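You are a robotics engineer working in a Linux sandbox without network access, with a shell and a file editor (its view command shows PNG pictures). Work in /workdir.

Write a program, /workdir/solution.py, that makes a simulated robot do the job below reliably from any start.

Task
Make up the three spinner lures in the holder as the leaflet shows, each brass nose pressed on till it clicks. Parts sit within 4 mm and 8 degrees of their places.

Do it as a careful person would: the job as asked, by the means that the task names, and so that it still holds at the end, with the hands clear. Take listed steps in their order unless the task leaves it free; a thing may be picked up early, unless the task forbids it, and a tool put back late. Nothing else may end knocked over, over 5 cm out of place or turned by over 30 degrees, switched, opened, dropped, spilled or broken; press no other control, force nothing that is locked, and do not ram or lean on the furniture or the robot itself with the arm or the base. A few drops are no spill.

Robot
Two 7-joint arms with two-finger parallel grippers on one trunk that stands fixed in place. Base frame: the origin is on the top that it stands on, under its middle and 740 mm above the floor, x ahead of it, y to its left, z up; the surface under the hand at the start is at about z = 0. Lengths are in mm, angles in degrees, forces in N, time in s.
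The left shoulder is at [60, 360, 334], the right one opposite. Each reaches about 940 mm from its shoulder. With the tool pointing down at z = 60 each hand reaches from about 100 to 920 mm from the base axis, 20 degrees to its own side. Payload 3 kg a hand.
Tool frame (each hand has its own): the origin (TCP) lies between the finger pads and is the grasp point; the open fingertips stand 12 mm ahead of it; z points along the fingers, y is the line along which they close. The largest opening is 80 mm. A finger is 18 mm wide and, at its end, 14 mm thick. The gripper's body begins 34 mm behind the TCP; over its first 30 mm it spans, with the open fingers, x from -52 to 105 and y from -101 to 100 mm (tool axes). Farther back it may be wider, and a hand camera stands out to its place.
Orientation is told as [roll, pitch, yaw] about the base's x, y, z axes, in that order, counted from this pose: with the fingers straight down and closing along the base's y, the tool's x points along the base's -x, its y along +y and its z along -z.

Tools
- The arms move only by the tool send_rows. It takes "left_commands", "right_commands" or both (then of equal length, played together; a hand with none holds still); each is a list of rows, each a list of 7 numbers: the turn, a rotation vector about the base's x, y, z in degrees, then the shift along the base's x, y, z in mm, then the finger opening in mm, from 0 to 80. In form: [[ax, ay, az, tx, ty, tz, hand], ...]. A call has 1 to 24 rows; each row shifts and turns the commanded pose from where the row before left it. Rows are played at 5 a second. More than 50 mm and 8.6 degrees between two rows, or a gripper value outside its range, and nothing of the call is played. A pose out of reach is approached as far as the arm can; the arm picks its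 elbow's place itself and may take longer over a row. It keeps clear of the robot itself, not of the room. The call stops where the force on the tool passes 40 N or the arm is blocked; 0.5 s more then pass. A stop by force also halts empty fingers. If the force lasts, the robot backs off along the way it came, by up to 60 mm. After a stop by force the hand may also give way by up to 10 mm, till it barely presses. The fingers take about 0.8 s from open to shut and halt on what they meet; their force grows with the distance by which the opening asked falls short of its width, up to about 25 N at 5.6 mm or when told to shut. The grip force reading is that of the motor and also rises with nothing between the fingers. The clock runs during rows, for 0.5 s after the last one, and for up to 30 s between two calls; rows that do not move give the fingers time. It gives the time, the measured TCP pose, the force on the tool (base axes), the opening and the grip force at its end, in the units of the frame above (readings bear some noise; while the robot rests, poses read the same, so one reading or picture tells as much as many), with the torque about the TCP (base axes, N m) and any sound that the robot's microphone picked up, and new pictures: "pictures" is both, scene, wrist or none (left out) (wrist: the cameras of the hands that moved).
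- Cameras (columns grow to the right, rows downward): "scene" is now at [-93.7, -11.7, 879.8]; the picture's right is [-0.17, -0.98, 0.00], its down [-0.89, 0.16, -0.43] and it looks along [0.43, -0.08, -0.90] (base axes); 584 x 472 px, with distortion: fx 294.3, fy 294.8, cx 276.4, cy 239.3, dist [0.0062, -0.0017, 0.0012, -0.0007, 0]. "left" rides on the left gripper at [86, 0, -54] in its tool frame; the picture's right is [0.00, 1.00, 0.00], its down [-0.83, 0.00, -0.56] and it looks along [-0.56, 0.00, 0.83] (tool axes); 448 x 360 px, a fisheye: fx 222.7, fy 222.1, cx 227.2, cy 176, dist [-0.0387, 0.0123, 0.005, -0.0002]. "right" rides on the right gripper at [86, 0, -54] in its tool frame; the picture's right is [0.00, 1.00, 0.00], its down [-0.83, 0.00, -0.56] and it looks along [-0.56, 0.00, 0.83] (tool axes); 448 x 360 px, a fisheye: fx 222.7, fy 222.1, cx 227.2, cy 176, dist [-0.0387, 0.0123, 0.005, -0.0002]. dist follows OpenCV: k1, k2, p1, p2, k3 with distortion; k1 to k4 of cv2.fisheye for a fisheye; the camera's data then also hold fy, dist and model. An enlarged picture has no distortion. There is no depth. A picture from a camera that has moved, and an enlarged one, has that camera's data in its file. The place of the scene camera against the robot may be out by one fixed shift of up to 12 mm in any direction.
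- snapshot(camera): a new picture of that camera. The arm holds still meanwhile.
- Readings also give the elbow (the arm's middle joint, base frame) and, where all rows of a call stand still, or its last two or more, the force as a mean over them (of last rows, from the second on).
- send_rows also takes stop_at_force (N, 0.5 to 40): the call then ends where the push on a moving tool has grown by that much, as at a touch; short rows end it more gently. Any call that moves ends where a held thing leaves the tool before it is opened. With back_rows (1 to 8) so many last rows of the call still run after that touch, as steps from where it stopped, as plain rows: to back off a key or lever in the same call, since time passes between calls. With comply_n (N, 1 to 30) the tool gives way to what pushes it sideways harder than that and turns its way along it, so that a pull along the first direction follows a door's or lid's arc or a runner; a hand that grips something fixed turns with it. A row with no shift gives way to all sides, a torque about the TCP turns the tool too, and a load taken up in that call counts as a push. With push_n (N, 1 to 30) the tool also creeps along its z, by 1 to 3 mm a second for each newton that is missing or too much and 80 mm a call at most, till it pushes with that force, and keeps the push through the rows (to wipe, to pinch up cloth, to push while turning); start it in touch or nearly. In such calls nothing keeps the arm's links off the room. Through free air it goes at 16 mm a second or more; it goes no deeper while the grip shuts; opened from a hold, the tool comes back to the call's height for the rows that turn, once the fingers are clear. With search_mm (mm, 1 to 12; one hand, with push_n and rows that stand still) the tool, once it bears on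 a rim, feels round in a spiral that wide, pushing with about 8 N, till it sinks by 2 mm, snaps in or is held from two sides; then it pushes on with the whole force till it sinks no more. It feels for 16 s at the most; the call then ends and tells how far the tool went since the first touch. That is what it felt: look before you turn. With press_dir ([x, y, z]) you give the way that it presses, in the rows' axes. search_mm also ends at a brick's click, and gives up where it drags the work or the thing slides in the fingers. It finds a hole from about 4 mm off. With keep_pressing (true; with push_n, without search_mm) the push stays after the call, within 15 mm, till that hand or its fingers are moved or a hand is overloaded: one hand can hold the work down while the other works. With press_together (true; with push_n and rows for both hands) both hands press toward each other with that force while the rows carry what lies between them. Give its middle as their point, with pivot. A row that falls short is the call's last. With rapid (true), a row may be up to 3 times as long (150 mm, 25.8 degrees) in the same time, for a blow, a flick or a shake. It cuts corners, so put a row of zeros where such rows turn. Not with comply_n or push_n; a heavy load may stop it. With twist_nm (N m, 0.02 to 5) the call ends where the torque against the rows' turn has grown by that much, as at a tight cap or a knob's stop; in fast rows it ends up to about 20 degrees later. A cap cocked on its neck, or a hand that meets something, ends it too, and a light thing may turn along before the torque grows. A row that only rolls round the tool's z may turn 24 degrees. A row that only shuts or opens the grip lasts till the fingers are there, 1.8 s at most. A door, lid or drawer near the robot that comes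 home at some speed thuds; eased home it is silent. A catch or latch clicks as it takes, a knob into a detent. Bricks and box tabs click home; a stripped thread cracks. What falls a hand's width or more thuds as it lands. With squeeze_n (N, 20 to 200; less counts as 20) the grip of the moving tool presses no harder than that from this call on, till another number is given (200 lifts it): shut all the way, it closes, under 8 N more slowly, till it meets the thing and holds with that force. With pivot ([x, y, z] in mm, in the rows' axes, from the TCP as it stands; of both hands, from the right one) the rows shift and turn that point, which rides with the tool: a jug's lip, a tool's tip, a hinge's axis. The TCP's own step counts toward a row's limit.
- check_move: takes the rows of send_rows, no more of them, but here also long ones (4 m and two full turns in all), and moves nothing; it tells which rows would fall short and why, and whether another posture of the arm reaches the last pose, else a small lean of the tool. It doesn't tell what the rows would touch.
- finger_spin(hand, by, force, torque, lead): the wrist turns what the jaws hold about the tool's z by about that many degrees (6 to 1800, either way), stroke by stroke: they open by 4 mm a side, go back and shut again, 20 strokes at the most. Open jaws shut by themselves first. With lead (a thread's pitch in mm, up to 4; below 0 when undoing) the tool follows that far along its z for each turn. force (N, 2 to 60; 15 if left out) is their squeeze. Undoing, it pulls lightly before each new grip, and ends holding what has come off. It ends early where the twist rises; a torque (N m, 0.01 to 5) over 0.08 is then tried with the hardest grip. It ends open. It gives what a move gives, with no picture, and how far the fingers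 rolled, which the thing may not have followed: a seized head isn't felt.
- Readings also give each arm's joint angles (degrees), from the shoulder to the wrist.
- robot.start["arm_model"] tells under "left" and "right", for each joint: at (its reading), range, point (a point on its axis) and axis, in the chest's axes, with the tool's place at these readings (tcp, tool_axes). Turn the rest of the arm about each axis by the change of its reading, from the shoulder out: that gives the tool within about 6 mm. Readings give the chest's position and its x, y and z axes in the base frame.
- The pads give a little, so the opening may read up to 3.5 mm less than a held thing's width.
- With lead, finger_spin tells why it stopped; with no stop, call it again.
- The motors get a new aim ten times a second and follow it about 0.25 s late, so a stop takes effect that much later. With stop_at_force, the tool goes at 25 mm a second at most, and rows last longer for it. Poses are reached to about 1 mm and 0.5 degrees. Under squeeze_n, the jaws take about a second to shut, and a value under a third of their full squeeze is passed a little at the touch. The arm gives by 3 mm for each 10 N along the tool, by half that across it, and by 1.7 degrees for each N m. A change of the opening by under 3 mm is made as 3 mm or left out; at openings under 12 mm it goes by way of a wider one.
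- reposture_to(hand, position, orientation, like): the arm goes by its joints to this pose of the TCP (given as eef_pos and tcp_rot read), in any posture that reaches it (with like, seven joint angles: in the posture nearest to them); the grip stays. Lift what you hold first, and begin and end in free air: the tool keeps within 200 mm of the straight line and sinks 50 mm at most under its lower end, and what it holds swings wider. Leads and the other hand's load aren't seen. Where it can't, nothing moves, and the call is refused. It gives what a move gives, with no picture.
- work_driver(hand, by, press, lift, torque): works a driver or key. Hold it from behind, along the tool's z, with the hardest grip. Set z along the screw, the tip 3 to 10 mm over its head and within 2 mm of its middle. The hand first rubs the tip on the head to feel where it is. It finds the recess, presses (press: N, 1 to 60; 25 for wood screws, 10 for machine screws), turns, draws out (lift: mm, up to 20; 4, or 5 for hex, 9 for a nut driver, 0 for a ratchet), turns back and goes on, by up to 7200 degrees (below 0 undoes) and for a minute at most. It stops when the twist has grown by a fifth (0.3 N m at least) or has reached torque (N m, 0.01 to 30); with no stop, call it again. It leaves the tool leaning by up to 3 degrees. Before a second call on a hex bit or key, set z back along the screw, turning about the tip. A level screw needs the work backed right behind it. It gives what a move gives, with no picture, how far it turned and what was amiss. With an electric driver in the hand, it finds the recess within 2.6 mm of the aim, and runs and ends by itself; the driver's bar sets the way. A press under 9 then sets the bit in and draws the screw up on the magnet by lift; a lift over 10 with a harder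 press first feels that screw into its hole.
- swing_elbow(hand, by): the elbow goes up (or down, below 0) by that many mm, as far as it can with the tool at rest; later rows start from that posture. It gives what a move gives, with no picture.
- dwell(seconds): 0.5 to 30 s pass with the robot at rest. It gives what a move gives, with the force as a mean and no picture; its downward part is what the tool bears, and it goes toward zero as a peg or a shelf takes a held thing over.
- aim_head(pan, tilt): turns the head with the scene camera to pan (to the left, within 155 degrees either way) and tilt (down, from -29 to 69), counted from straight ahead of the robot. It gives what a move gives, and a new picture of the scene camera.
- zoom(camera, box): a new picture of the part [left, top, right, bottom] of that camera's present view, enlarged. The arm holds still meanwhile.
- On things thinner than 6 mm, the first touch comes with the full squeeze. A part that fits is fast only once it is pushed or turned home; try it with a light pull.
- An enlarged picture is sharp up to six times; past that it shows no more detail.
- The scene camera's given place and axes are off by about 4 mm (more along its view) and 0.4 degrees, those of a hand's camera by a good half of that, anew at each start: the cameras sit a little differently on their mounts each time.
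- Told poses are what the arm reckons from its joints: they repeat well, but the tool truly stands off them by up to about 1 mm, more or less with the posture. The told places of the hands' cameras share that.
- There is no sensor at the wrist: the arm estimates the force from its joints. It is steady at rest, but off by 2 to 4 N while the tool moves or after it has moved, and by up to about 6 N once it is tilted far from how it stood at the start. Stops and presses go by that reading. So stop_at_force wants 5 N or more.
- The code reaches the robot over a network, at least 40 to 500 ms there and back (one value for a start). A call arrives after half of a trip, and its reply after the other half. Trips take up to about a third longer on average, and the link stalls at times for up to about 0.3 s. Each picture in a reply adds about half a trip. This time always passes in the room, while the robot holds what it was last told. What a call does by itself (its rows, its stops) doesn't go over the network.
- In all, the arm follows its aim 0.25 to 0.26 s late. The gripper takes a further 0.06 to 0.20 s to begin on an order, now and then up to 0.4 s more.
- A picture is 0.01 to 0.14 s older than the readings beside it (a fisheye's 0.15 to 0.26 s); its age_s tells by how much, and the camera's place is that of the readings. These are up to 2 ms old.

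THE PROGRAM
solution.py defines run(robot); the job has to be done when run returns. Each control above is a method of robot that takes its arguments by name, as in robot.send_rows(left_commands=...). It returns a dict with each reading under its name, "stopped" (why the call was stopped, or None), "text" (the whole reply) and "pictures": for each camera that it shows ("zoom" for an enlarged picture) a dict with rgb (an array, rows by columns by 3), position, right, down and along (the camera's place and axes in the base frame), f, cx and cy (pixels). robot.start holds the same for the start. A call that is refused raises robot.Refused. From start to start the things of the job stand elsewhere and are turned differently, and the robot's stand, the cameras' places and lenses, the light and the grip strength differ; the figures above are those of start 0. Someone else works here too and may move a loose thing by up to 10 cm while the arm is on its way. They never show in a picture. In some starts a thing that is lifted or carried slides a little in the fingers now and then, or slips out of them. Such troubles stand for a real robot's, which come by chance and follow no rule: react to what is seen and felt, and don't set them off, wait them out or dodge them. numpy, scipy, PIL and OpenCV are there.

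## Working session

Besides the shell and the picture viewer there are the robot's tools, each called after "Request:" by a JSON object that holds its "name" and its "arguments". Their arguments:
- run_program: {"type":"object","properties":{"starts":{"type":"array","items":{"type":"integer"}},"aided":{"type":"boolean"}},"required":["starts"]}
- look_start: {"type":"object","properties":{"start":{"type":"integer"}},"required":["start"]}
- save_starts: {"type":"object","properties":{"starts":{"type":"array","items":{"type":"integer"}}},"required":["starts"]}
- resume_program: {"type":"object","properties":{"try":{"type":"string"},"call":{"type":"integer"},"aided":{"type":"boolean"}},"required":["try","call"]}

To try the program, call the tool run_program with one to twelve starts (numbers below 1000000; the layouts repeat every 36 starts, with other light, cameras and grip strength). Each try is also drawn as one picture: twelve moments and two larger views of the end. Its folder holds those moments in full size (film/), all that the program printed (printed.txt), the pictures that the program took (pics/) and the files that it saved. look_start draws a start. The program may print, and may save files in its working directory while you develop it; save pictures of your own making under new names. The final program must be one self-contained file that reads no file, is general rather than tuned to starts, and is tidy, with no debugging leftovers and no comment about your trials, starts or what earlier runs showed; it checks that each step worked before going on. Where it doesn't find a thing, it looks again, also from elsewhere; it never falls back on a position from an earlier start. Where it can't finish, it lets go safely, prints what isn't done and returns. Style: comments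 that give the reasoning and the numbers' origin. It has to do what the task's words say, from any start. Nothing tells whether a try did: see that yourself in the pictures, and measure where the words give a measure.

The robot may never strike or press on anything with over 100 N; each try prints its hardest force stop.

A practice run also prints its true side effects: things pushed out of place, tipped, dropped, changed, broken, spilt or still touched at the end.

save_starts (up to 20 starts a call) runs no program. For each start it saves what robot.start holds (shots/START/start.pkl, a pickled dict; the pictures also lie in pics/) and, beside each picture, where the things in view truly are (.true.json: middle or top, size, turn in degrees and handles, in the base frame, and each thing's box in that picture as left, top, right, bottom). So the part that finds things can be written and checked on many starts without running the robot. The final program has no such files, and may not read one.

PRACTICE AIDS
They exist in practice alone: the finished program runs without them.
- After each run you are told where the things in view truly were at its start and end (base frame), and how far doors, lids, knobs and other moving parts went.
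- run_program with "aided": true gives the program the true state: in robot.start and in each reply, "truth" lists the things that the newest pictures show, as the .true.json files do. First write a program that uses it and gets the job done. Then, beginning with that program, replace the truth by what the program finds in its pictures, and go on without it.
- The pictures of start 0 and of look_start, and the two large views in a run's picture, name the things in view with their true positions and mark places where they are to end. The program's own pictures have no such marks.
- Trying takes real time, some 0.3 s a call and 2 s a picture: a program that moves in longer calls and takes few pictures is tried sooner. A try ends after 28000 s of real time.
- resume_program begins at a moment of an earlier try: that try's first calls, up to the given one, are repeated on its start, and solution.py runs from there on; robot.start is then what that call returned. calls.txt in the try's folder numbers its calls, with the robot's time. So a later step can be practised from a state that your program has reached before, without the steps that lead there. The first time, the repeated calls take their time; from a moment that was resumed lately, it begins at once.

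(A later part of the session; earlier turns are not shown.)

```bash
cd /workdir; cat src/g_bench.py src/h_know.py
```

```text
# ---------------------------------------------------------------------------------------------
# The bench
# ---------------------------------------------------------------------------------------------

def best_rectangle(image, length, width, yaws):
    """Column, row and turn of the rectangle (in pixels) that stands out most from its border."""
    reach = int(np.hypot(length, width) / 2) + 8
    x, y = np.meshgrid(*[np.arange(-reach, reach + 1.0)] * 2)
    best = []
    for yaw in yaws:
        edge = beside(block((0, 0), yaw, length, width, 0), np.dstack([x, y]))
        inner, border = edge < 0, (edge > 0) & (edge < 6)
        scores = cv2.filter2D(image, -1, (inner / inner.sum() - border / border.sum()).astype(np.float32))
        _, score, _, (column, row) = cv2.minMaxLoc(scores)
        best.append((score, column, row, yaw))
    return max(best)


def shadow(obstacle, eye, z):
    """Points that span what an obstacle hides from a camera, on the level z."""
    x, y, cos, sin, half_length, half_width, rounding, top = obstacle
    corners = cuboid(2 * half_length, 2 * half_width, min(top, 0.7 * eye[2])) @ [[cos, sin, 0], [-sin, cos, 0], [0, 0, 1]]
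    corners = (corners[:, None] + circle(rounding + 2, 0, (x, y), sides=12)).reshape(-1, 3)
    return eye + (corners - eye) * (eye[2] - z) / (eye[2] - corners[:, 2:])


class Bench:
    """Where the large things stand. `inward` points at the wall, `along` runs beside it."""

    def __init__(self, robot):
        self.robot = robot
        # The robot stands on the bench at 45 degrees to the wall, its head turned to the work.
        self.side = 1 if robot.start["head pan, tilt"][0] < 0 else -1
        self.inward, self.along = heading(45 * self.side), heading(-45 * self.side)
        self.camera_error = np.zeros(6)
        self.tiles, self.boards, self.holder, self.rack, self.leaflet = [], [], None, None, None

    def spot(self, inward, along, z=0.0):
        return np.multiply.outer(inward, self.inward) + np.multiply.outer(along, self.along) + z * UP

    def photograph(self):
        """Cover the reach of both arms with enlarged pictures of the head camera."""
        whole = Picture(self.robot.aim_head(pan=-30 * self.side, tilt=62)["pictures"]["scene"])
        boxes = [whole.box_round(self.spot(inward, along), 175) for inward in (-20, 260) for along in (20, 280, 540, 800)]
        self.tiles = [Picture(self.robot.zoom(camera="scene", box=box)["pictures"]["zoom"]) for box in boxes]

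    @property
    def pictures(self):
        return [tile.corrected(self.camera_error) for tile in self.tiles]

    def uncorrected(self, place):
        """Where something that is seen at the place would be seen without the camera's correction."""
        raw, picture = self.tiles[0], self.pictures[0]
        return raw.eye + raw.axes @ picture.axes.T @ (place - picture.eye)

    def top_view(self, pictures, pitch, z, obstacles=()):
        """The pictures joined into a view from above, with the grey of the bench as 1 in each colour.

        Returns the view, where it is known, and the places of its pixels. What the obstacles hide
        is left out.
        """
        points = self.spot(*np.meshgrid(np.arange(-240, 500, pitch), np.arange(-130, 980, pitch), indexing="ij"), z)
        view, known = np.ones(points.shape, np.float32), np.zeros(points.shape[:2], bool)
        for picture in pictures:
            colours, inside = picture.sample(points)
            colours, inside = colours + np.float32(8), inside.astype(np.uint8)
            for obstacle in obstacles:
                hidden = (shadow(obstacle, picture.eye, z) - points[0, 0]) @ np.c_[self.along, self.inward] / pitch
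                cv2.fillConvexPoly(inside, cv2.convexHull(np.round(hidden).astype(np.int32)), 0)
            shared, new = (inside > 0) & known, (inside > 0) & ~known
            if new.any():
                # Each picture has an exposure of its own.
                ratios = view[shared] / colours[shared] if shared.sum() > 100 else 1 / colours[new]
                view[new] = colours[new] * np.median(ratios, axis=0)
                known |= new
        if known.any():
            view[known] /= np.median(view[known], axis=0)
        return view, known, points

    def map(self):
        """Find the leaflet, the holder, the two boards and the rack."""
        pitch = 2.0
        view, _, points = self.top_view(self.pictures, pitch, 6)
        inward = points @ self.inward
        light = cv2.blur(view.min(axis=2), (3, 3))
        wood = (view[..., 0] > 1.5 * view[..., 2]).astype(np.float32)

        count, labels, stats, _ = cv2.connectedComponentsWithStats(((light > 1.3) & (inward > 200)).astype(np.uint8))
        paper = labels == 1 + np.argmax(stats[1:, cv2.CC_STAT_AREA]) if count > 1 else labels < 0
        if paper.sum() * pitch ** 2 < 8000:
            raise Setback("the leaflet is not to be seen")
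        # Its foot is the longest side of its outline that faces the robot.
        hull = cv2.approxPolyDP(cv2.convexHull(cv2.findNonZero(paper.astype(np.uint8))), 2, True)[:, 0]
        sides = [(a, b) for a, b in zip(hull, np.roll(hull, -1, axis=0)) if b[0] > a[0]]
        a, b = (points[row, column] for column, row in max(sides, key=lambda ends: ends[1][0] - ends[0][0]))
        self.leaflet = at_height((a + b) / 2, 0), unit(b - a)
        behind = (points - self.leaflet[0]) @ self.behind_leaflet > -6

        def find(shape, image, yaws):
            length, width, _ = np.ptp(shape.points, axis=0)
            score, column, row, yaw = best_rectangle(image, length / pitch, width / pitch, yaws)
            if score < 0.15:
                raise Setback(f"the {shape.name} is not to be seen")
            direction = np.cos(np.radians(yaw)) * self.along + np.sin(np.radians(yaw)) * self.inward
            fit = self.measure(Fit(shape, at_height(points[row, column], 0), turn(yaw_of(direction) * UP)))
            image[beside(self.outline(fit), points) < 4] = image.min()
            return fit

        if self.holder is None:
            self.holder = find(HOLDER, np.where(behind | (inward < -40), 1, np.clip(light, 1, 1.6)), range(-6, 7, 3))
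        wood[behind] = 0
        self.boards = [find(BOARD, wood, range(-90, 90, 3)) for _ in range(2)]
        self.rack = find(RACK, wood, range(-90, 90, 3))

    def measure(self, guess):
        """Fit a thing that stands flat on the bench in the head camera's pictures."""
        pictures = sorted(self.pictures, key=lambda p: np.abs(p.project(guess.middle) - np.array(p.rgb.shape[1::-1]) / 2).max())[:2]
        guesses = [replace(guess, axes=turn(yaw * UP) @ guess.axes) for yaw in (-3, -1.5, 0, 1.5, 3)]
        return refine(scan(guesses, pictures, lattice(18, 1), blur=1.5)[0], pictures, (3, 3, 0), (0, 0, 2))

    @property
    def behind_leaflet(self):
        return self.side * np.cross(UP, self.leaflet[1])

    @staticmethod
    def outline(fit):
        return block(fit.place, yaw_of(fit.axes[:, 0]), *np.ptp(fit.shape.points, axis=0))

    def ground(self, place):
        return BOARD_TOP * any(beside(self.outline(board), place) < 0 for board in self.boards)

    def robot_parts(self):
        """The wall, the head's mast with its foot, and the arms' bases."""
        return [block(self.spot(1050, 0), yaw_of(self.inward), 1000, 4000, 2000),
                post((0, 0), 55, 30), block((-15, 0), 0, 160, 48, 130, 5), block((-160, 0), 0, 240, 140, 130),
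                post((60, 360), 95, 420), post((60, -360), 95, 420)]

    def tall_things(self):
        """All that stands up from the bench, but for the boards."""
        if self.leaflet is None:
            # Not mapped yet: keep above the leaflet's height everywhere.
            return self.robot_parts() + [block(self.spot(250, 450), yaw_of(self.along), 1000, 700, 270)]
        things = self.robot_parts() + [self.outline(self.holder), self.outline(self.rack)]
        yaw = yaw_of(self.holder.axes[:, 0])
        for x in (-30, 30):
            # The holder's four lugs, with their bolts.
            things.append(block(self.holder.place + x * self.holder.axes[:, 0], yaw, 24, 92, 4))
            things += [post(self.holder.place + self.holder.axes @ [x, y, 0], 6.5, 9) for y in (-35, 35)]
        # The leaflet is a tent 420 wide, 193 deep and 265 high.
        foot, direction = self.leaflet
        for z in np.arange(0, 265, 26.5):
            things.append(block(foot + 96 * self.behind_leaflet, yaw_of(direction), 430, 197 - z * 193 / 265, z + 26.5))
        return things

    def obstacles(self):
        # The mast leans back from its foot, so it hides less of the bench than this post would.
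        things = self.tall_things() + [post((0, 0), 35, 1200)]
        for board in self.boards:
            things.append(self.outline(board))
            things += [post(board.place + board.axes @ [x, y, 0], 2, 18) for x in (-62, 0, 62) for y in (-36, 36)]
        return things

    def blobs(self, pictures, standing):
        """Places where something the size of a part stands out, with its strength, the plainest first.

        `standing` holds further obstacles that are to be left out of the pictures.
        """
        pitch = 1.5
        view, known, points = self.top_view(pictures, pitch, 8, self.tall_things() + standing)
        tone = np.log(cv2.GaussianBlur(view, (0, 0), 0.5))
        # What is hidden is taken for bare bench, as bright as the bench near by.
        bare = (known & (np.abs(tone[..., 0] - tone[..., 2]) < 0.15)).astype(np.float32)
        near = cv2.blur(tone * bare[..., None], (61, 61)) / (cv2.blur(bare, (61, 61))[..., None] + 1e-3)
        tone = np.where(known[..., None], tone, near)
        # Channels: brightness, and two of hue, which no shadow changes.
        tone = cv2.transform(tone, np.array([[0.6, 0.6, 0.6], [1.4, 0, -1.4], [0.8, -1.6, 0.8]]))
        # A part differs from what lies round it in every direction; the edge of a board does not.
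        yaws = [*range(0, 360, 20), *(yaw_of(board.axes[:, 0]) + k for board in self.boards for k in (0, 90, 180, 270))]
        contrast = np.full(known.shape, 0.6, np.float32)
        for yaw in yaws:
            differences = []
            for distance in (17, 30):
                column, row = distance / pitch * heading(yaw) @ np.c_[self.along, self.inward]
                step = tone - cv2.warpAffine(tone, np.float32([[1, 0, -column], [0, 1, -row]]), known.shape[::-1],
                                             borderMode=cv2.BORDER_REPLICATE)
                # Shadows take away up to about a quarter of the light.
                step[..., 0] = np.maximum(np.maximum(step[..., 0], 0), -0.7 * step[..., 0] - 0.25)
                differences.append(np.sqrt(cv2.transform(step ** 2, np.ones((1, 3)))))
            contrast = np.minimum(contrast, np.maximum(*differences))
        strength = cv2.GaussianBlur(np.maximum(contrast - 0.07, 0) * known, (0, 0), 4.5 / pitch)
        peaks = (strength == cv2.dilate(strength, np.ones((11, 11)))) & (strength > 0.05)
        return sorted(zip(strength[peaks], points[peaks]), key=lambda peak: -peak[0])


# ---------------------------------------------------------------------------------------------
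# Telling the parts apart
# ---------------------------------------------------------------------------------------------

SURE = 0.55  # a part that is there bears out 0.6 to 0.9 of its outline, clutter up to 0.45


def attitudes(shape, leaning):
    """Axes in which the shape rests on a flat top or, if `leaning`, against an edge as well."""
    # Each entry: roll about the shape's x, pitch about its y, and the yaws worth telling apart.
    if shape is PROPELLER:
        flat = [(0, 0, range(0, 180, 10)), (90, 0, range(0, 180, 10))]
        more = [(roll, pitch, range(0, 180, 10)) for roll, pitch in ((30, 0), (-30, 0))]
        more += [(roll, 18, range(0, 360, 10)) for roll in (0, 45, 90, 135)]
    elif shape is NOSE:
        flat = [(0, 0, range(0, 180, 15)), (0, 90, range(0, 360, 12))]
        more = [(0, pitch, range(0, 360, 12)) for pitch in (22, 45, 68, 112)]
    elif shape is BODY:
        flat = [(0, 0, [0]), (0, 90, range(0, 360, 5))]
        more = [(0, pitch, range(0, 360, 5)) for pitch in (70, 80, 98)]
    else:
        flat = [(0, 0, [0]), (0, 90, range(0, 180, 20))]
        more = [(0, pitch, range(0, 360, 30)) for pitch in (22, 45, 68)]
    return [turn(yaw * UP) @ turn([0, pitch, 0]) @ turn([roll, 0, 0])
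            for roll, pitch, yaws in flat + (more if leaning else []) for yaw in yaws]


def recognise(pictures, place, shapes, obstacles, reach=14):
    """The best fit of any of the shapes with its middle within `reach` of the place, or None."""
    hidden = covered_by(obstacles, place)

    def guesses(shape, middle, leaning):
        return [Fit(shape, middle - axes @ shape.middle, axes) for axes in attitudes(shape, leaning)]

    fits = []
    for shape in shapes:
        # A part's middle may be anywhere from 5 above the bench to 7 above the holder.
        rough = scan(guesses(shape, at_height(place, 17), False), pictures, lattice(reach, 1.2, range(-12, 16, 3)), 1.2)[0]
        if rough.share > 0.2:
            close = scan(guesses(shape, rough.middle, True), pictures, lattice(4, 0.8, range(-4, 5, 2)))
            close = close[:3] + [guess for guess in close[3:] if guess.tilt < 1][:1]
            close = [refine(guess, pictures, (2, 2, 2), (12, 12, 12), hidden=hidden) for guess in close]
            # A bead looks much the same from all sides; in doubt it stands as beads mostly do.
            fits.append(max(close, key=lambda fit: fit.share + 0.04 * (fit.tilt < 8)))
    # A straight edge can pass for a lying nose, but that nose would lie half inside something.
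    fits = [fit for fit in fits if fit.share > SURE and fit.length > 30
            and not any(beside(thing, fit.middle) < 2 and fit.middle[2] < thing[-1] for thing in obstacles)]
    if not fits:
        return None
    fit = max(fits, key=lambda fit: fit.evidence)
    if fit.shape not in (NOSE, BODY) and fit.tilt > 90:
        fit = fit.turned(180 * fit.axes[:, 0])  # beads and propellers are alike at both ends
    return coloured(settled(fit), pictures)


def find_standing(guesses, pictures, hidden, reach, heights=(0,), sway=1):
    """A thing that stands like a guess, give or take `sway` degrees, within `reach` and at one of the heights; or None."""
    rough = scan(guesses, pictures, lattice(reach, 0.8, heights), hidden=hidden)[0]
    fit = refine(rough, pictures, (2, 2, min(np.ptp(heights), 2)), (sway, sway, 5), hidden=hidden)
    return coloured(fit, pictures) if fit.share > SURE and fit.length > 15 else None


def find_hole(place, pictures):
    """The rim of the holder's hole that lies within 4 mm of the place, or None."""
    hole = refine(scan([Fit(HOLE, place, np.eye(3))], pictures, lattice(4, 0.5))[0], pictures, (2, 2, 0), (0, 0, 0))
    return hole if hole.share > 0.6 else None


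def settled(fit):
    """A fit that is all but upright or lying is exactly so, and rests on the nearest top."""
    for pitch in (0, 90):
        if abs(fit.tilt - pitch) < 6:
            fit = fit.turned((fit.tilt - pitch) * unit(np.cross(fit.axes[:, 2], UP)))
    gaps = fit.points[:, 2].min() - LEVELS
    gap = gaps[np.abs(gaps).argmin()]
    return replace(fit, place=fit.place - gap * UP) if abs(gap) < 2.5 else fit


def tint_mismatch(rgb, surroundings, colour):
    rgb = np.asarray(rgb) + 4.0
    *hue, lightness = TINTS[colour]
    return np.sum((rgb / rgb.max() - hue) ** 2) + 0.03 * np.log(rgb.max() / (np.max(surroundings) + 4.0) / lightness) ** 2


def coloured(fit, pictures):
    inner, outer = [], []
    for picture in pictures:
        mask = np.zeros(picture.rgb.shape[:2], np.uint8)
        for solid in fit.shape.solids[:3 if fit.shape is PROPELLER else 1]:
            pixels = picture.project(fit.place + solid @ fit.axes.T)
            cv2.fillConvexPoly(mask, cv2.convexHull(np.round(pixels).astype(np.int32)), 1)
        inner.append(picture.rgb[cv2.erode(mask, np.ones((5, 5))) > 0])
        outer.append(picture.rgb[mask == 0])
    inner, outer = (np.median(np.vstack(pixels), axis=0) for pixels in (inner, outer))
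    return replace(fit, mismatch={colour: tint_mismatch(inner, outer, colour) for colour in PALETTE[fit.shape]})


def footprints(fit):
    """Obstacles that stand for a part."""
    if fit.shape is BODY and fit.tilt < 20:
        # As thick as the body all the way up: a thin wire would pass between the hand's balls.
        wire = 90 * fit.axes[:, 2]
        return [block(fit.place + wire / 2, yaw_of(wire), np.hypot(*wire[:2]), 0, fit.points[:, 2].max(), 7.5)]
    things = []
    for points in [fit.place + solid @ fit.axes.T for solid in fit.shape.solids] if fit.shape is BODY else [fit.points]:
        middle, (length, width), yaw = cv2.minAreaRect(points[:, :2].astype(np.float32))
        rounding = 0.4 * min(length, width)
        things.append(block(middle, yaw, length - 2 * rounding, width - 2 * rounding, points[:, 2].max(), rounding))
    return things


def camera_error(sightings, spread, slack, places, guess=(), views=0):
    """Solve for a camera's error (see Picture.corrected) from where things showed in its pictures.

    `sightings` holds (number of the view, picture, key, apparent place). places(unknowns) gives
    the true places by their keys, and `guess` starts those unknowns off. The error is expected to
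    be as large as `spread`, and each of the `views` to be out by `slack` on its own.
    """
    def misfit(values):
        error, unknowns, shifts = np.split(values, [6, 6 + len(guess)])
        true, shifts = places(unknowns), shifts.reshape(-1, 3)
        misses = [(picture.corrected(error).project(true[key] + shifts[view]) - picture.project(apparent))
                  / picture.pixels_per_mm(apparent) for view, picture, key, apparent in sightings]
        return np.r_[error / spread, shifts.ravel() / slack, np.ravel(misses) / (slack / 3)]

    values = least_squares(misfit, np.r_[np.zeros(6), guess, np.zeros(3 * views)], loss="soft_l1", f_scale=2.0).x
    return values[:6], values[6:6 + len(guess)]
```

```bash
cd /workdir; cat src/i_scout.py
```

```text
# ---------------------------------------------------------------------------------------------
# Keeping track of where everything is
# ---------------------------------------------------------------------------------------------

@dataclass(eq=False)
class Lure:
    mark: int                                  # index into MARKS
    hole: np.ndarray                           # the middle of its rim
    parts: dict = field(default_factory=dict)  # what sits on it so far, by shape
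    clicked: bool = False
    doubtful: bool = False                     # whether a part may have got onto it unseen
    trouble: str = ""                          # why the work on it was given up


class Scout:
    """Knows the bench and the parts on it, and takes the arms there. One arm is out at a time."""

    def __init__(self, robot):
        self.bench = Bench(robot)
        near, far = ("right", "left")[::self.bench.side]
        # Parked like this, the arms are out of each other's way and of the head camera's view.
        self.arms = [Arm(robot, far, [32, -42, 0, 135, 0, 87, 0], self.bench.spot(130, 290, 250)),
                     Arm(robot, near, [-60, -10, 0, 125, 0, 65, 0], self.bench.spot(130, 560, 250))]
        self.active = None
        self.parts, self.lures = [], []
        self.unsure = []     # obstacles for bodies that may stand about unmeasured
        self.blanks = []     # places where a close look found nothing
        self.clues = []      # places near which a part has gone missing
        self.sightings = []  # (place by a hand camera, place by the uncorrected head camera)

    def placed(self):
        return [fit for lure in self.lures for fit in lure.parts.values()]

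    def obstacles(self, arm=None, without=()):
        things = self.bench.obstacles() + self.unsure
        things += [thing for fit in self.parts + self.placed() if fit not in without for thing in footprints(fit)]
        for other in self.arms:
            if arm not in (None, other):
                things += [post(other.base, 100, 750), post(other.home_place, 120, 900)]
        return things

    def park(self):
        if self.active:
            self.active.travel(self.obstacles(self.active), self.active.home)
            self.active = None

    def go(self, poses, load=()):
        """Bring an arm above the cheapest of the poses that it finds a way to, and return that."""
        poses = [pose for pose in poses if np.isfinite(pose.cost)]
        for _ in range(min(len(poses), 6)):
            pose = min(poses, key=lambda pose: pose.price)
            if pose.arm is not self.active:
                self.park()
                self.active = pose.arm
            try:
                pose.arm.travel(self.obstacles(pose.arm), pose.posture, load)
                return pose
            except Setback:
                pose.shun()
                poses.remove(pose)
        raise Setback("no arm finds a way there")

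    def viewpoints(self, arm, place, yaws, tilts, distances, spread, subject=None):
        """Poses that aim the hand camera at the place, dearer the more of it is hidden from them."""
        grid = np.array(list(itertools.product(yaws, tilts, distances)), float)
        axes = np.array([tool_axes(yaw, tilt) for yaw, tilt, _ in grid])
        poses = arm.rate(self.obstacles(arm), place - axes[:, :, 2] * grid[:, 2:], axes, arm.gap,
                         shifts=[(0, y, 8) for y in np.linspace(-spread - 6, spread + 6, 5)])
        hidden, ring = covered_by(self.obstacles(without=[subject]), place), place + circle(9, 3, sides=6)[:6]
        for pose, (_, tilt, distance) in zip(poses, grid):
            if np.isfinite(pose.cost):
                eyes = [pose.place + pose.axes @ (arm.mount[0] + [0, side * spread, 0]) for side in (-1, 1)]
                pose.cost += 0.4 * distance + 0.2 * abs(tilt) + sum(60 * hidden(ring, eye).mean() for eye in eyes)
                pose.cost += 0.04 * np.abs(pose.posture - arm.posture).sum()
        return poses

    def glance(self, place, reach, subject=None, like=None):
        """Two close pictures of a place, and the pose they were taken from.

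        An arm's error changes with its posture, so what is to be gripped in the pose `like` is
        best measured from one much like it.
        """
        yaws = np.arange(0, 360, 30) + (yaw_of(like.axes[:, 1]) if like else 0)
        poses = [pose for arm in ([like.arm] if like else self.arms)
                 for pose in self.viewpoints(arm, place, yaws, (-15, 0, 15, 30, 45), (55, 85, 125), 28, subject)]
        for pose in poses if like else ():
            pose.cost += 0.25 * np.abs(pose.posture - like.posture).sum()
        pose = self.go(poses)
        try:
            return pose.arm.look_twice(place, reach, 28), pose
        except Setback:
            pose.shun()
            raise

    def set_up(self):
        """Map the bench, set the cameras right on the holder and read its marks."""
        bench = self.bench
        if not bench.tiles:
            for arm in self.arms:
                arm.move(at_height(arm.place, max(arm.place[2], 400)), step=45)
                arm.set_fingers(30)
                arm.travel(bench.obstacles(), arm.home)
        self.park()
        bench.photograph()
        bench.map()
        self.unsure = [block(bench.rack.place, yaw_of(bench.rack.axes[:, 0]), 2 * RACK_PITCH, 0, WIRE_TIP, 20)]
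        apparent = bench.uncorrected(at_height(bench.holder.place, HOLDER_TOP))
        pictures = [picture for arm in self.arms[::-1] for picture in self.calibrate(arm)]
        self.sightings = [(at_height(bench.holder.place, HOLDER_TOP), apparent)]
        self.correct_head()
        self.read_marks(pictures)

    def calibrate(self, arm):
        """Find a hand camera's error, and the holder's place, from views of the holes from all round."""
        holder, pictures, sightings = self.bench.holder, [], []
        middle, arm.camera_error = at_height(holder.place, HOLDER_TOP), np.zeros(6)
        for yaw in yaw_of(self.bench.inward) + np.arange(0, 360, 60):
            try:
                self.go(self.viewpoints(arm, middle, yaw + np.array([-15, 0, 15]), (-25, -12, 0, 15, 30), (60, 90), 0))
            except Setback:
                continue
            pictures.append(arm.look(middle, 85))
            guesses = [Fit(HOLES, holder.place, turn(change * UP) @ holder.axes) for change in (-1.5, 0, 1.5)]
            row = scan(guesses, pictures[-1:], lattice(24, 1), blur=1.2)[0]
            for k in (-1, 0, 1):
                hole = find_hole(row.place + row.axes @ [k * HOLE_PITCH, 0, HOLDER_TOP], pictures[-1:])
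                if hole:
                    sightings.append((len(pictures) - 1, pictures[-1], k, hole.place))
        if len(sightings) < 7:
            raise Setback(f"the {arm.side} camera does not see the holder's holes")

        def holes(pose):
            return {k: at_height(pose, HOLDER_TOP) + k * HOLE_PITCH * heading(pose[2]) for k in (-1, 0, 1)}

        # The mounts are out by some 2.5 mm and 0.25 degrees, the arm by 0.35 mm from view to view.
        arm.camera_error, pose = camera_error(sightings, np.repeat([2.5, 0.25], 3), 0.35, holes,
                                              [*holder.place[:2], yaw_of(holder.axes[:, 0])], len(pictures))
        self.bench.holder = Fit(HOLDER, at_height(pose, 0), turn(pose[2] * UP))
        return [picture.corrected(arm.camera_error) for picture in pictures]

    def correct_head(self):
        """Set the head camera right by what the hand cameras have measured, and map the bench anew."""
        places = [place for place, _ in self.sightings]
        sightings = [(index, self.bench.tiles[0], index, apparent) for index, (_, apparent) in enumerate(self.sightings)]
        self.bench.camera_error, _ = camera_error(sightings, np.repeat([8, 0.4], 3), 1.2, lambda _: places, views=len(places))
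        self.bench.map()

    def read_marks(self, pictures):
        """Each hole has a coloured mark below it, on the holder's front."""
        holder, mismatch = self.bench.holder, np.zeros((3, 3))
        holes = [holder.place + holder.axes @ [k * HOLE_PITCH, 0, HOLDER_TOP] for k in (-1, 0, 1)]
        front = -np.sign(holder.axes[:, 1] @ self.bench.inward) * holder.axes[:, 1]
        patch = 24 * front + np.array([[holder.axes @ [x, 0, z] for x in (-6, 0, 6)] for z in (-14, -12, -10)])
        for picture, (column, hole) in itertools.product(pictures, enumerate(holes)):
            colours, inside = picture.sample(hole + patch)
            if inside.all() and unit(picture.eye - hole - patch[1, 1]) @ front > 0.2:
                rgb, surroundings = (np.median(pixels, axis=(0, 1)) for pixels in (colours, picture.rgb))
                mismatch[:, column] += [tint_mismatch(rgb, surroundings, colour) for colour in MARKS]
        if not mismatch.all():
            raise Setback("the holder's marks are not to be seen")
        self.lures = [Lure(mark, holes[column]) for mark, column in zip(*linear_sum_assignment(mismatch))]

    def inspect(self, place, shapes, subject=None, like=None):
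        """Look closely at a place, and list what is found there in place of `subject`.

        With no shapes given, the place is the foot of a standing body.
        """
        obstacles = self.obstacles(without=[subject])
        if shapes:
            pictures, pose = self.glance(place, 36, subject, like)
            fit = recognise(pictures, place, shapes, obstacles)
        else:
            pictures, pose = self.glance(place + 45 * UP, 55, subject, like)
            hidden = covered_by([self.bench.outline(self.bench.rack)], place)
            # The rack's holes are wide enough for a body to lean by 15 degrees.
            leans = [np.zeros(3)] + [lean * heading(yaw) for lean in (9, 14) for yaw in range(0, 360, 15)]
            fit = find_standing([Fit(BODY, place, turn(lean)) for lean in leans], pictures, hidden, 14, sway=2)
            fit = fit and settled(fit)
        if fit is None:
            pose.shun()  # so that a second look comes from elsewhere
        self.parts = [part for part in self.parts if part is not subject
                      and not (fit and level_distance(part.middle, fit.middle) < 8)] + [fit] * bool(fit)
        return fit

    def remeasure(self, part, like=None):
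        standing = part.shape is BODY and part.tilt < 20
        fit = self.inspect(*((part.place, []) if standing else (part.middle, [part.shape])), part, like)
        if fit is None:
            self.unsure += [post(part.place, 30, WIRE_TIP)] * standing
            self.clues.append(part.middle)
            raise Setback(f"the {part.shape.name} is no longer where it was")
        return fit

    def lacking(self, shape):
        """The lures that still wait for such a part."""
        return [lure for lure in self.lures if shape not in lure.parts and not lure.trouble]

    def missing(self):
        return [shape for shape in SEAT if sum(part.shape is shape for part in self.parts) < len(self.lacking(shape))]

    def take_stock(self):
        """Measure the bodies in the rack, then whatever stands out in the head camera's pictures."""
        rack = self.bench.rack
        slots = [rack.place + rack.axes @ [k * RACK_PITCH, 0, RACK_FLOOR] for k in (-1, 0, 1)]
        slots = [slot for slot in slots if all(level_distance(slot, part.place) > 12 for part in self.parts)]
        for slot in slots:
            if BODY in self.missing():
                self.unsure = [post(other, 25, WIRE_TIP) for other in slots]
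                self.inspect(slot, [])
        self.follow(self.bench.pictures)

    def follow(self, pictures, from_head=True):
        """Inspect the blobs in the pictures that no known part explains, until nothing is missing."""
        standing = [thing for fit in self.parts + self.placed() if fit.points[:, 2].max() > 45 for thing in footprints(fit)]
        leads = [(strength - 0.2 * sum(level_distance(place, blank) < 10 for blank in self.blanks), place)
                 for strength, place in self.bench.blobs(pictures, standing)]
        # Blobs over 0.3 are parts, and are taken in one pass along the bench; weaker ones may be.
        for strength, place in sorted(leads, key=lambda lead: (-min(lead[0], 0.3), lead[1] @ self.bench.along)):
            missing = self.missing()
            if BODY not in missing:
                self.unsure = []
            if not missing or strength < 0:
                break
            if any(beside(thing, place) < 6 for part in self.parts for thing in footprints(part)):
                continue
            try:
                fit = self.inspect(place, [shape for shape in SEAT if shape is not BODY or BODY in missing])
            except Setback:
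                fit = None
            if fit is None:
                self.blanks.append(place)
            elif from_head:
                self.sightings.append((fit.middle, self.bench.uncorrected(place)))
        if BODY not in self.missing():
            self.unsure = []

    def survey(self):
        self.park()
        self.bench.photograph()
        self.bench.map()
        self.take_stock()

    def sweep(self, places):
        """Search round the places with the hand cameras, which see what is hidden from the head."""
        for place in places:
            if not self.missing():
                break
            try:
                pose = self.go([pose for arm in self.arms for pose in
                                self.viewpoints(arm, at_height(place, 8), range(0, 360, 45), (0, 20, 40), (200,), 0)])
                self.follow([pose.arm.look(at_height(place, 8), 135)], from_head=False)
            except Setback:
                continue

    def search_near(self):
        clues, self.clues = self.clues, []
        self.sweep(clues[::-1])

    def search_everywhere(self):
        self.sweep([self.bench.spot(inward, along) for along in (400, 200, 600, 0, 800) for inward in (100, -100, 300)])

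    def choices(self, shape, lure):
        """The known parts of that shape that have the lure's colour, the one seen last first."""
        wanted = [PALETTE[shape][other.mark] for other in self.lacking(shape)]
        parts = [part for part in self.parts[::-1] if part.shape is shape]
        mismatch = np.reshape([part.mismatch[colour] for part in parts for colour in wanted], (len(parts), len(wanted)))
        colours = [part.colour for part in parts]
        if len(parts) >= len(wanted):
            # In a full set, the best sharing out is safer than one part's own best match.
            for row, column in zip(*linear_sum_assignment(mismatch)):
                colours[row] = wanted[column] if mismatch[row, column] < 0.1 else colours[row]
        return [part for part, colour in zip(parts, colours) if colour == PALETTE[shape][lure.mark]]

    def find(self, shape, lure):
        """The part of that shape for the lure. It is searched for if need be."""
        for search in (self.search_near, self.survey, self.search_everywhere):
            if not self.choices(shape, lure):
                search()
        for part in self.choices(shape, lure):
            return part
        raise Lost(f"the {PALETTE[shape][lure.mark]} {shape.name} is nowhere to be seen")
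```

```bash
cd /workdir; cat src/j_plan.py
```

```text
# ---------------------------------------------------------------------------------------------
# Planning grips
# ---------------------------------------------------------------------------------------------

YAWS = np.arange(0, 360, 15.0)
LIFT = 40.0   # a grip is come down on from this high: enough to draw a body from the rack
HOVER = 12.0  # a part's height over the wire or the hole while both are measured
AGAIN = 100   # the cost of having to handle a part once more


@dataclass(eq=False)
class Grip:
    held: Fit     # the part in the tool frame
    tilt: float
    opening: float
    width: float  # of the part between the pads
    cost: float
    pose: Pose = None  # in which the part is taken

    @property
    def load(self):
        return [np.c_[self.held.points, np.full(len(self.held.points), 2.0)]]

    def tool_pose(self, part):
        axes = part.axes @ self.held.axes.T
        return part.place - axes @ self.held.place, axes

    def taking(self, part):
        return self.opening, *self.tool_pose(part), LIFT, self.cost

    @cached_property
    def likeness(self):
        """Equal for grips that hold the part alike, whichever side they come from."""
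        held = self.held
        spin = np.abs(held.axes[1, :2]) * (held.shape in (PROPELLER, NOSE))
        return self.opening, *np.round(np.r_[held.place / 20, held.axes[:, 2], spin], 1)


def finger_reach(tilt):
    """Height of the TCP at which the fingers' lowest corner is 1.5 above the ground."""
    return 1.5 + 12 * np.cos(np.radians(tilt)) + 9 * abs(np.sin(np.radians(tilt)))


def stands(part):
    return part.tilt < (20 if part.shape is BODY else 1)


def holds(part):
    """Ways to take a part, the usual one first: (point between the pads, yaws of the hand, width)."""
    def closing(direction):
        return yaw_of(direction) + np.array([90.0, -90.0])

    shape, bore = part.shape, part.axes[:, 2]
    if shape is PROPELLER:
        # By the hub's sides, the blades' tips or the hub's ends, whichever lie about level.
        return [(part.middle, closing(part.axes[:, k]), width) for k, width in ((1, 10.8), (0, 42.6), (2, 10))
                if abs(part.axes[2, k]) < 0.6]
    # A lying nose is taken near its shoulder, so that its foot stands out beyond the fingers.
    height, width = {BODY: (68, 2.1), NOSE: (7 if stands(part) else 11.5, 12.7), BIG_BEAD: (7, 15.6), SMALL_BEAD: (5.5, 12.8)}[shape]
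    ways = [(part.place + height * bore, YAWS if part.tilt < 1 else closing(np.cross(UP, bore)), width)]
    if shape is not BODY and abs(bore[2]) < 0.45:
        length = shape.points[:, 2].max()
        ways.append((part.place + length / 2 * bore, closing(bore), length))
    return ways


def grips(part, rough, play=6, shift=0, rise=0, cost=0):
    """The grips on a part for threading it or, if `rough`, for shifting it.

    `play` is left beside the part; the fingers are moved by `shift` along their pads and up by `rise`.
    """
    ground, found = max(part.points[:, 2].min(), 0), []
    tilts = (-30, -24, -12, 0, 12, 24, 36, 45, 50) if rough else (-24, -12, 0, 12, 24)
    for rank, (point, yaws, width) in enumerate(holds(part) if rough else holds(part)[:int(stands(part))]):
        for yaw, tilt in itertools.product(yaws, tilts):
            z = max(point[2], ground + finger_reach(tilt))
            # The pads' lowest corner is to stay under a part that lies low.
            back = max(12 * np.sin(np.radians(tilt)) - 9 * np.cos(np.radians(tilt)), 0) * (z > point[2])
            held = part.seen_from(at_height(point, z + rise) + (back + shift) * heading(yaw), tool_axes(yaw, tilt))
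            found.append(Grip(held, tilt, max(width + 2 * play, 13), width, cost + 0.3 * abs(tilt) + 15 * rank))
    return found


def rated(arm, obstacles, moves):
    """A Pose for each (opening, place, axes, rise, extra cost). Equal poses are rated once."""
    if not moves:
        return []
    openings, places, axes, rises, extras = map(np.array, zip(*moves))
    keys = np.round(np.c_[openings, places, 30 * axes.reshape(-1, 9), rises] + 0.123)
    _, first, same = np.unique(keys, axis=0, return_index=True, return_inverse=True)
    poses = arm.rate(obstacles, places[first], axes[first], openings[first], rises[first])
    return [replace(poses[k], place=place, axes=own_axes, cost=poses[k].cost + extra)
            for k, place, own_axes, extra in zip(same.ravel(), places, axes, extras)]


def takings(arm, part, obstacles, rough):
    """The grips that the arm can take on the part where it is, best first."""
    # Where the usual grip is tight, narrower, shifted and shallower ones are tried.
    variants = [(6, 0, 0, 0), (3, 0, 0, 10), (3, 4, 0, 18), (3, -4, 0, 18)]
    variants += [(2.5, shift, 3.8, 40) for shift in (0, 5, -5)] if rough else []
    found, tight = [], range(len(grips(part, rough)))
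    for variant in variants:
        options = grips(part, rough, *variant)
        poses = rated(arm, obstacles, [options[k].taking(part) for k in tight])
        found += [replace(options[k], pose=pose) for k, pose in zip(tight, poses) if np.isfinite(pose.cost)]
        tight = [k for k, pose in zip(tight, poses) if pose.room < 4]
    return sorted(found, key=lambda grip: grip.pose.price)


def distinct(grips):
    """Of grips that hold the part alike, only the first."""
    return list({grip.likeness: grip for grip in grips[::-1]}.values())


def threadings(arm, grips, lure, holder, obstacles):
    """The ways to let go of the part on the lure, as pairs of a grip and a pose."""
    chosen, moves = [], []
    for grip in distinct(grips):
        shape, seat = grip.held.shape, SEAT[grip.held.shape]
        entry = HOLDER_TOP if shape is BODY else WIRE_TIP
        # The leaflet draws blades and eyes in line with the holder.
        for yaw in yaw_of(holder.axes[:, 0]) + np.array([0, 180]) if shape in (PROPELLER, NOSE) else YAWS:
            place, axes = grip.tool_pose(Fit(shape, at_height(lure.hole, seat), turn(yaw * UP)))
            # Beads and propellers slide down by themselves. The palm is 34 behind the TCP and has
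            # to stay above the wire's tip.
            least = max(WIRE_TIP - 28 - place[2], 1)
            for drop in [0] if shape in (BODY, NOSE) else [least, least + 10]:
                chosen.append(grip)
                moves.append((grip.opening, place + drop * UP, axes, entry + HOVER - seat - drop, drop))
    return [(grip, pose) for grip, pose in zip(chosen, rated(arm, obstacles, moves)) if np.isfinite(pose.cost)]


def landed(part, ground=0):
    """How a part comes to rest when let go. A body tips at 9 degrees, the others past 33."""
    if part.shape not in (NOSE, BODY) and part.tilt > 90:
        part = part.turned(180 * part.axes[:, 0])
    pitch = 0 if part.tilt < (3 if part.shape is BODY else 23) else 90
    part = part.turned((part.tilt - pitch) * unit(np.cross(part.axes[:, 2], UP)))
    return replace(part, place=part.place + (ground - part.points[:, 2].min()) * UP)


def set_downs(grip):
    """Tilts at which the part can be put down: (tilt, the TCP's place from the spot at yaw 0, cost)."""
    held = grip.held
    bore = held.axes[:, 2] * (1 if held.shape in (NOSE, BODY) else -np.sign(held.axes[2, 2]))
    upright, options = np.degrees(np.arctan2(bore[0], -bore[2])), []
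    # Past -30 the camera would meet the bench, past 50 the back of the hand.
    standing = {round(np.clip(upright, *span)) for span in ((-30, 50), (-24, 45), (-12, 24))}
    # What cannot be stood up is laid down much as it lay.
    lying = {grip.tilt, grip.tilt - np.clip(grip.tilt, -24, 24)}
    for tilt in standing | lying:
        carried = held.carried(np.zeros(3), tool_axes(0, tilt))
        resting = 0.3 - carried.points[:, 2].min()
        drop = max(finger_reach(tilt) - resting, 0)
        if stands(landed(carried)):
            options.append((tilt, at_height(-carried.middle, resting + drop), 1.2 * abs(tilt - upright) + 3 * drop))
        elif tilt in lying:
            options.append((tilt, at_height(-carried.middle, resting + drop), AGAIN + 3 * drop))
    return options


def least_set_down(grip):
    return min(cost for _, _, cost in set_downs(grip))


def roominess(obstacles, places):
    """For each place on the bench or a board: 1 if a hand can take a part there from any side, 0 in an obstacle."""
    def wanted(obstacle):
        # Tall things are in the way of the palm and the camera, low ones of the fingers alone.
        rise = obstacle[-1] - places[:, 2]
        return np.select([rise > 33, rise > 8, rise > 1], [145, 60, 35], np.nan)

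    return np.fmin.reduce([np.ones(len(places))] + [beside(obstacle, places) / wanted(obstacle) for obstacle in obstacles])


@dataclass(eq=False)
class Drag:
    """A part that leaves no room for a grip is drawn out under the shut fingertips."""
    pose: Pose  # in which they touch its top
    shift: np.ndarray


def drags(arm, part, obstacles, obstacles_then):
    """The arm's ways to drag a part to where there will be more room, with their prices."""
    core, ground = part.place + part.shape.solids[0] @ part.axes.T, part.points[:, 2].min()
    top = at_height(core[core[:, 2] > core[:, 2].max() - 1].mean(axis=0), core[:, 2].max())
    moves = []
    for yaw, tilt in itertools.product(YAWS, (-24, 0, 24, 45)):
        axes = tool_axes(yaw, tilt)
        # Shut, the fingertips are 18 by 28. Upright they touch with their face, tilted with an edge.
        for x, y in itertools.product([-9 * np.sign(axes[2, 0])] if tilt else (0, -5, 5), (0, -7, 7)):
            moves.append((0, top - axes @ [x, y, 12], axes, LIFT, 0.6 * abs(tilt) + abs(x) + abs(y)))
    poses = sorted((pose for pose in rated(arm, obstacles, moves) if np.isfinite(pose.cost)), key=lambda pose: pose.price)[:40]

    # The part may slide along what it touches, but not into it.
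    shifts = np.array([length * heading(yaw) for yaw in YAWS for length in (30, 55, 85)])
    swept = part.points[::2] + (shifts[:, None] * np.linspace(0, 1, 12)[:, None])[:, :, None]
    free = np.ones(len(shifts), bool)
    for obstacle in obstacles:
        if obstacle[-1] > ground + 1 and beside(obstacle, top) < 120:
            gaps = beside(obstacle, swept).min(axis=2)
            free &= gaps.min(axis=1) > min(gaps[0, 0] - 1, 1)
    shifts = shifts[free]
    costs = 100 * (1 - roominess(obstacles_then, at_height(top, ground) + shifts)) + 0.15 * np.linalg.norm(shifts, axis=1)
    plans = []
    for shift, cost in sorted(zip(shifts, costs - costs.min(initial=100)), key=lambda pair: pair[1])[:8]:
        stages = rated(arm, obstacles, [(0, pose.place + share * shift, pose.axes, LIFT, 0) for pose in poses for share in (0.15, 0.35, 0.65, 1)])
        worst = np.reshape([stage.cost for stage in stages], (-1, 4)).max(axis=1)
        plans += [(pose.price + 0.5 * more + cost, Drag(pose, shift)) for pose, more in zip(poses, worst) if np.isfinite(more)]
    return plans


def best(plans):
    """The cheapest of pairs of a price and a plan."""
    return min(plans, key=lambda plan: plan[0], default=(np.inf, None))
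```

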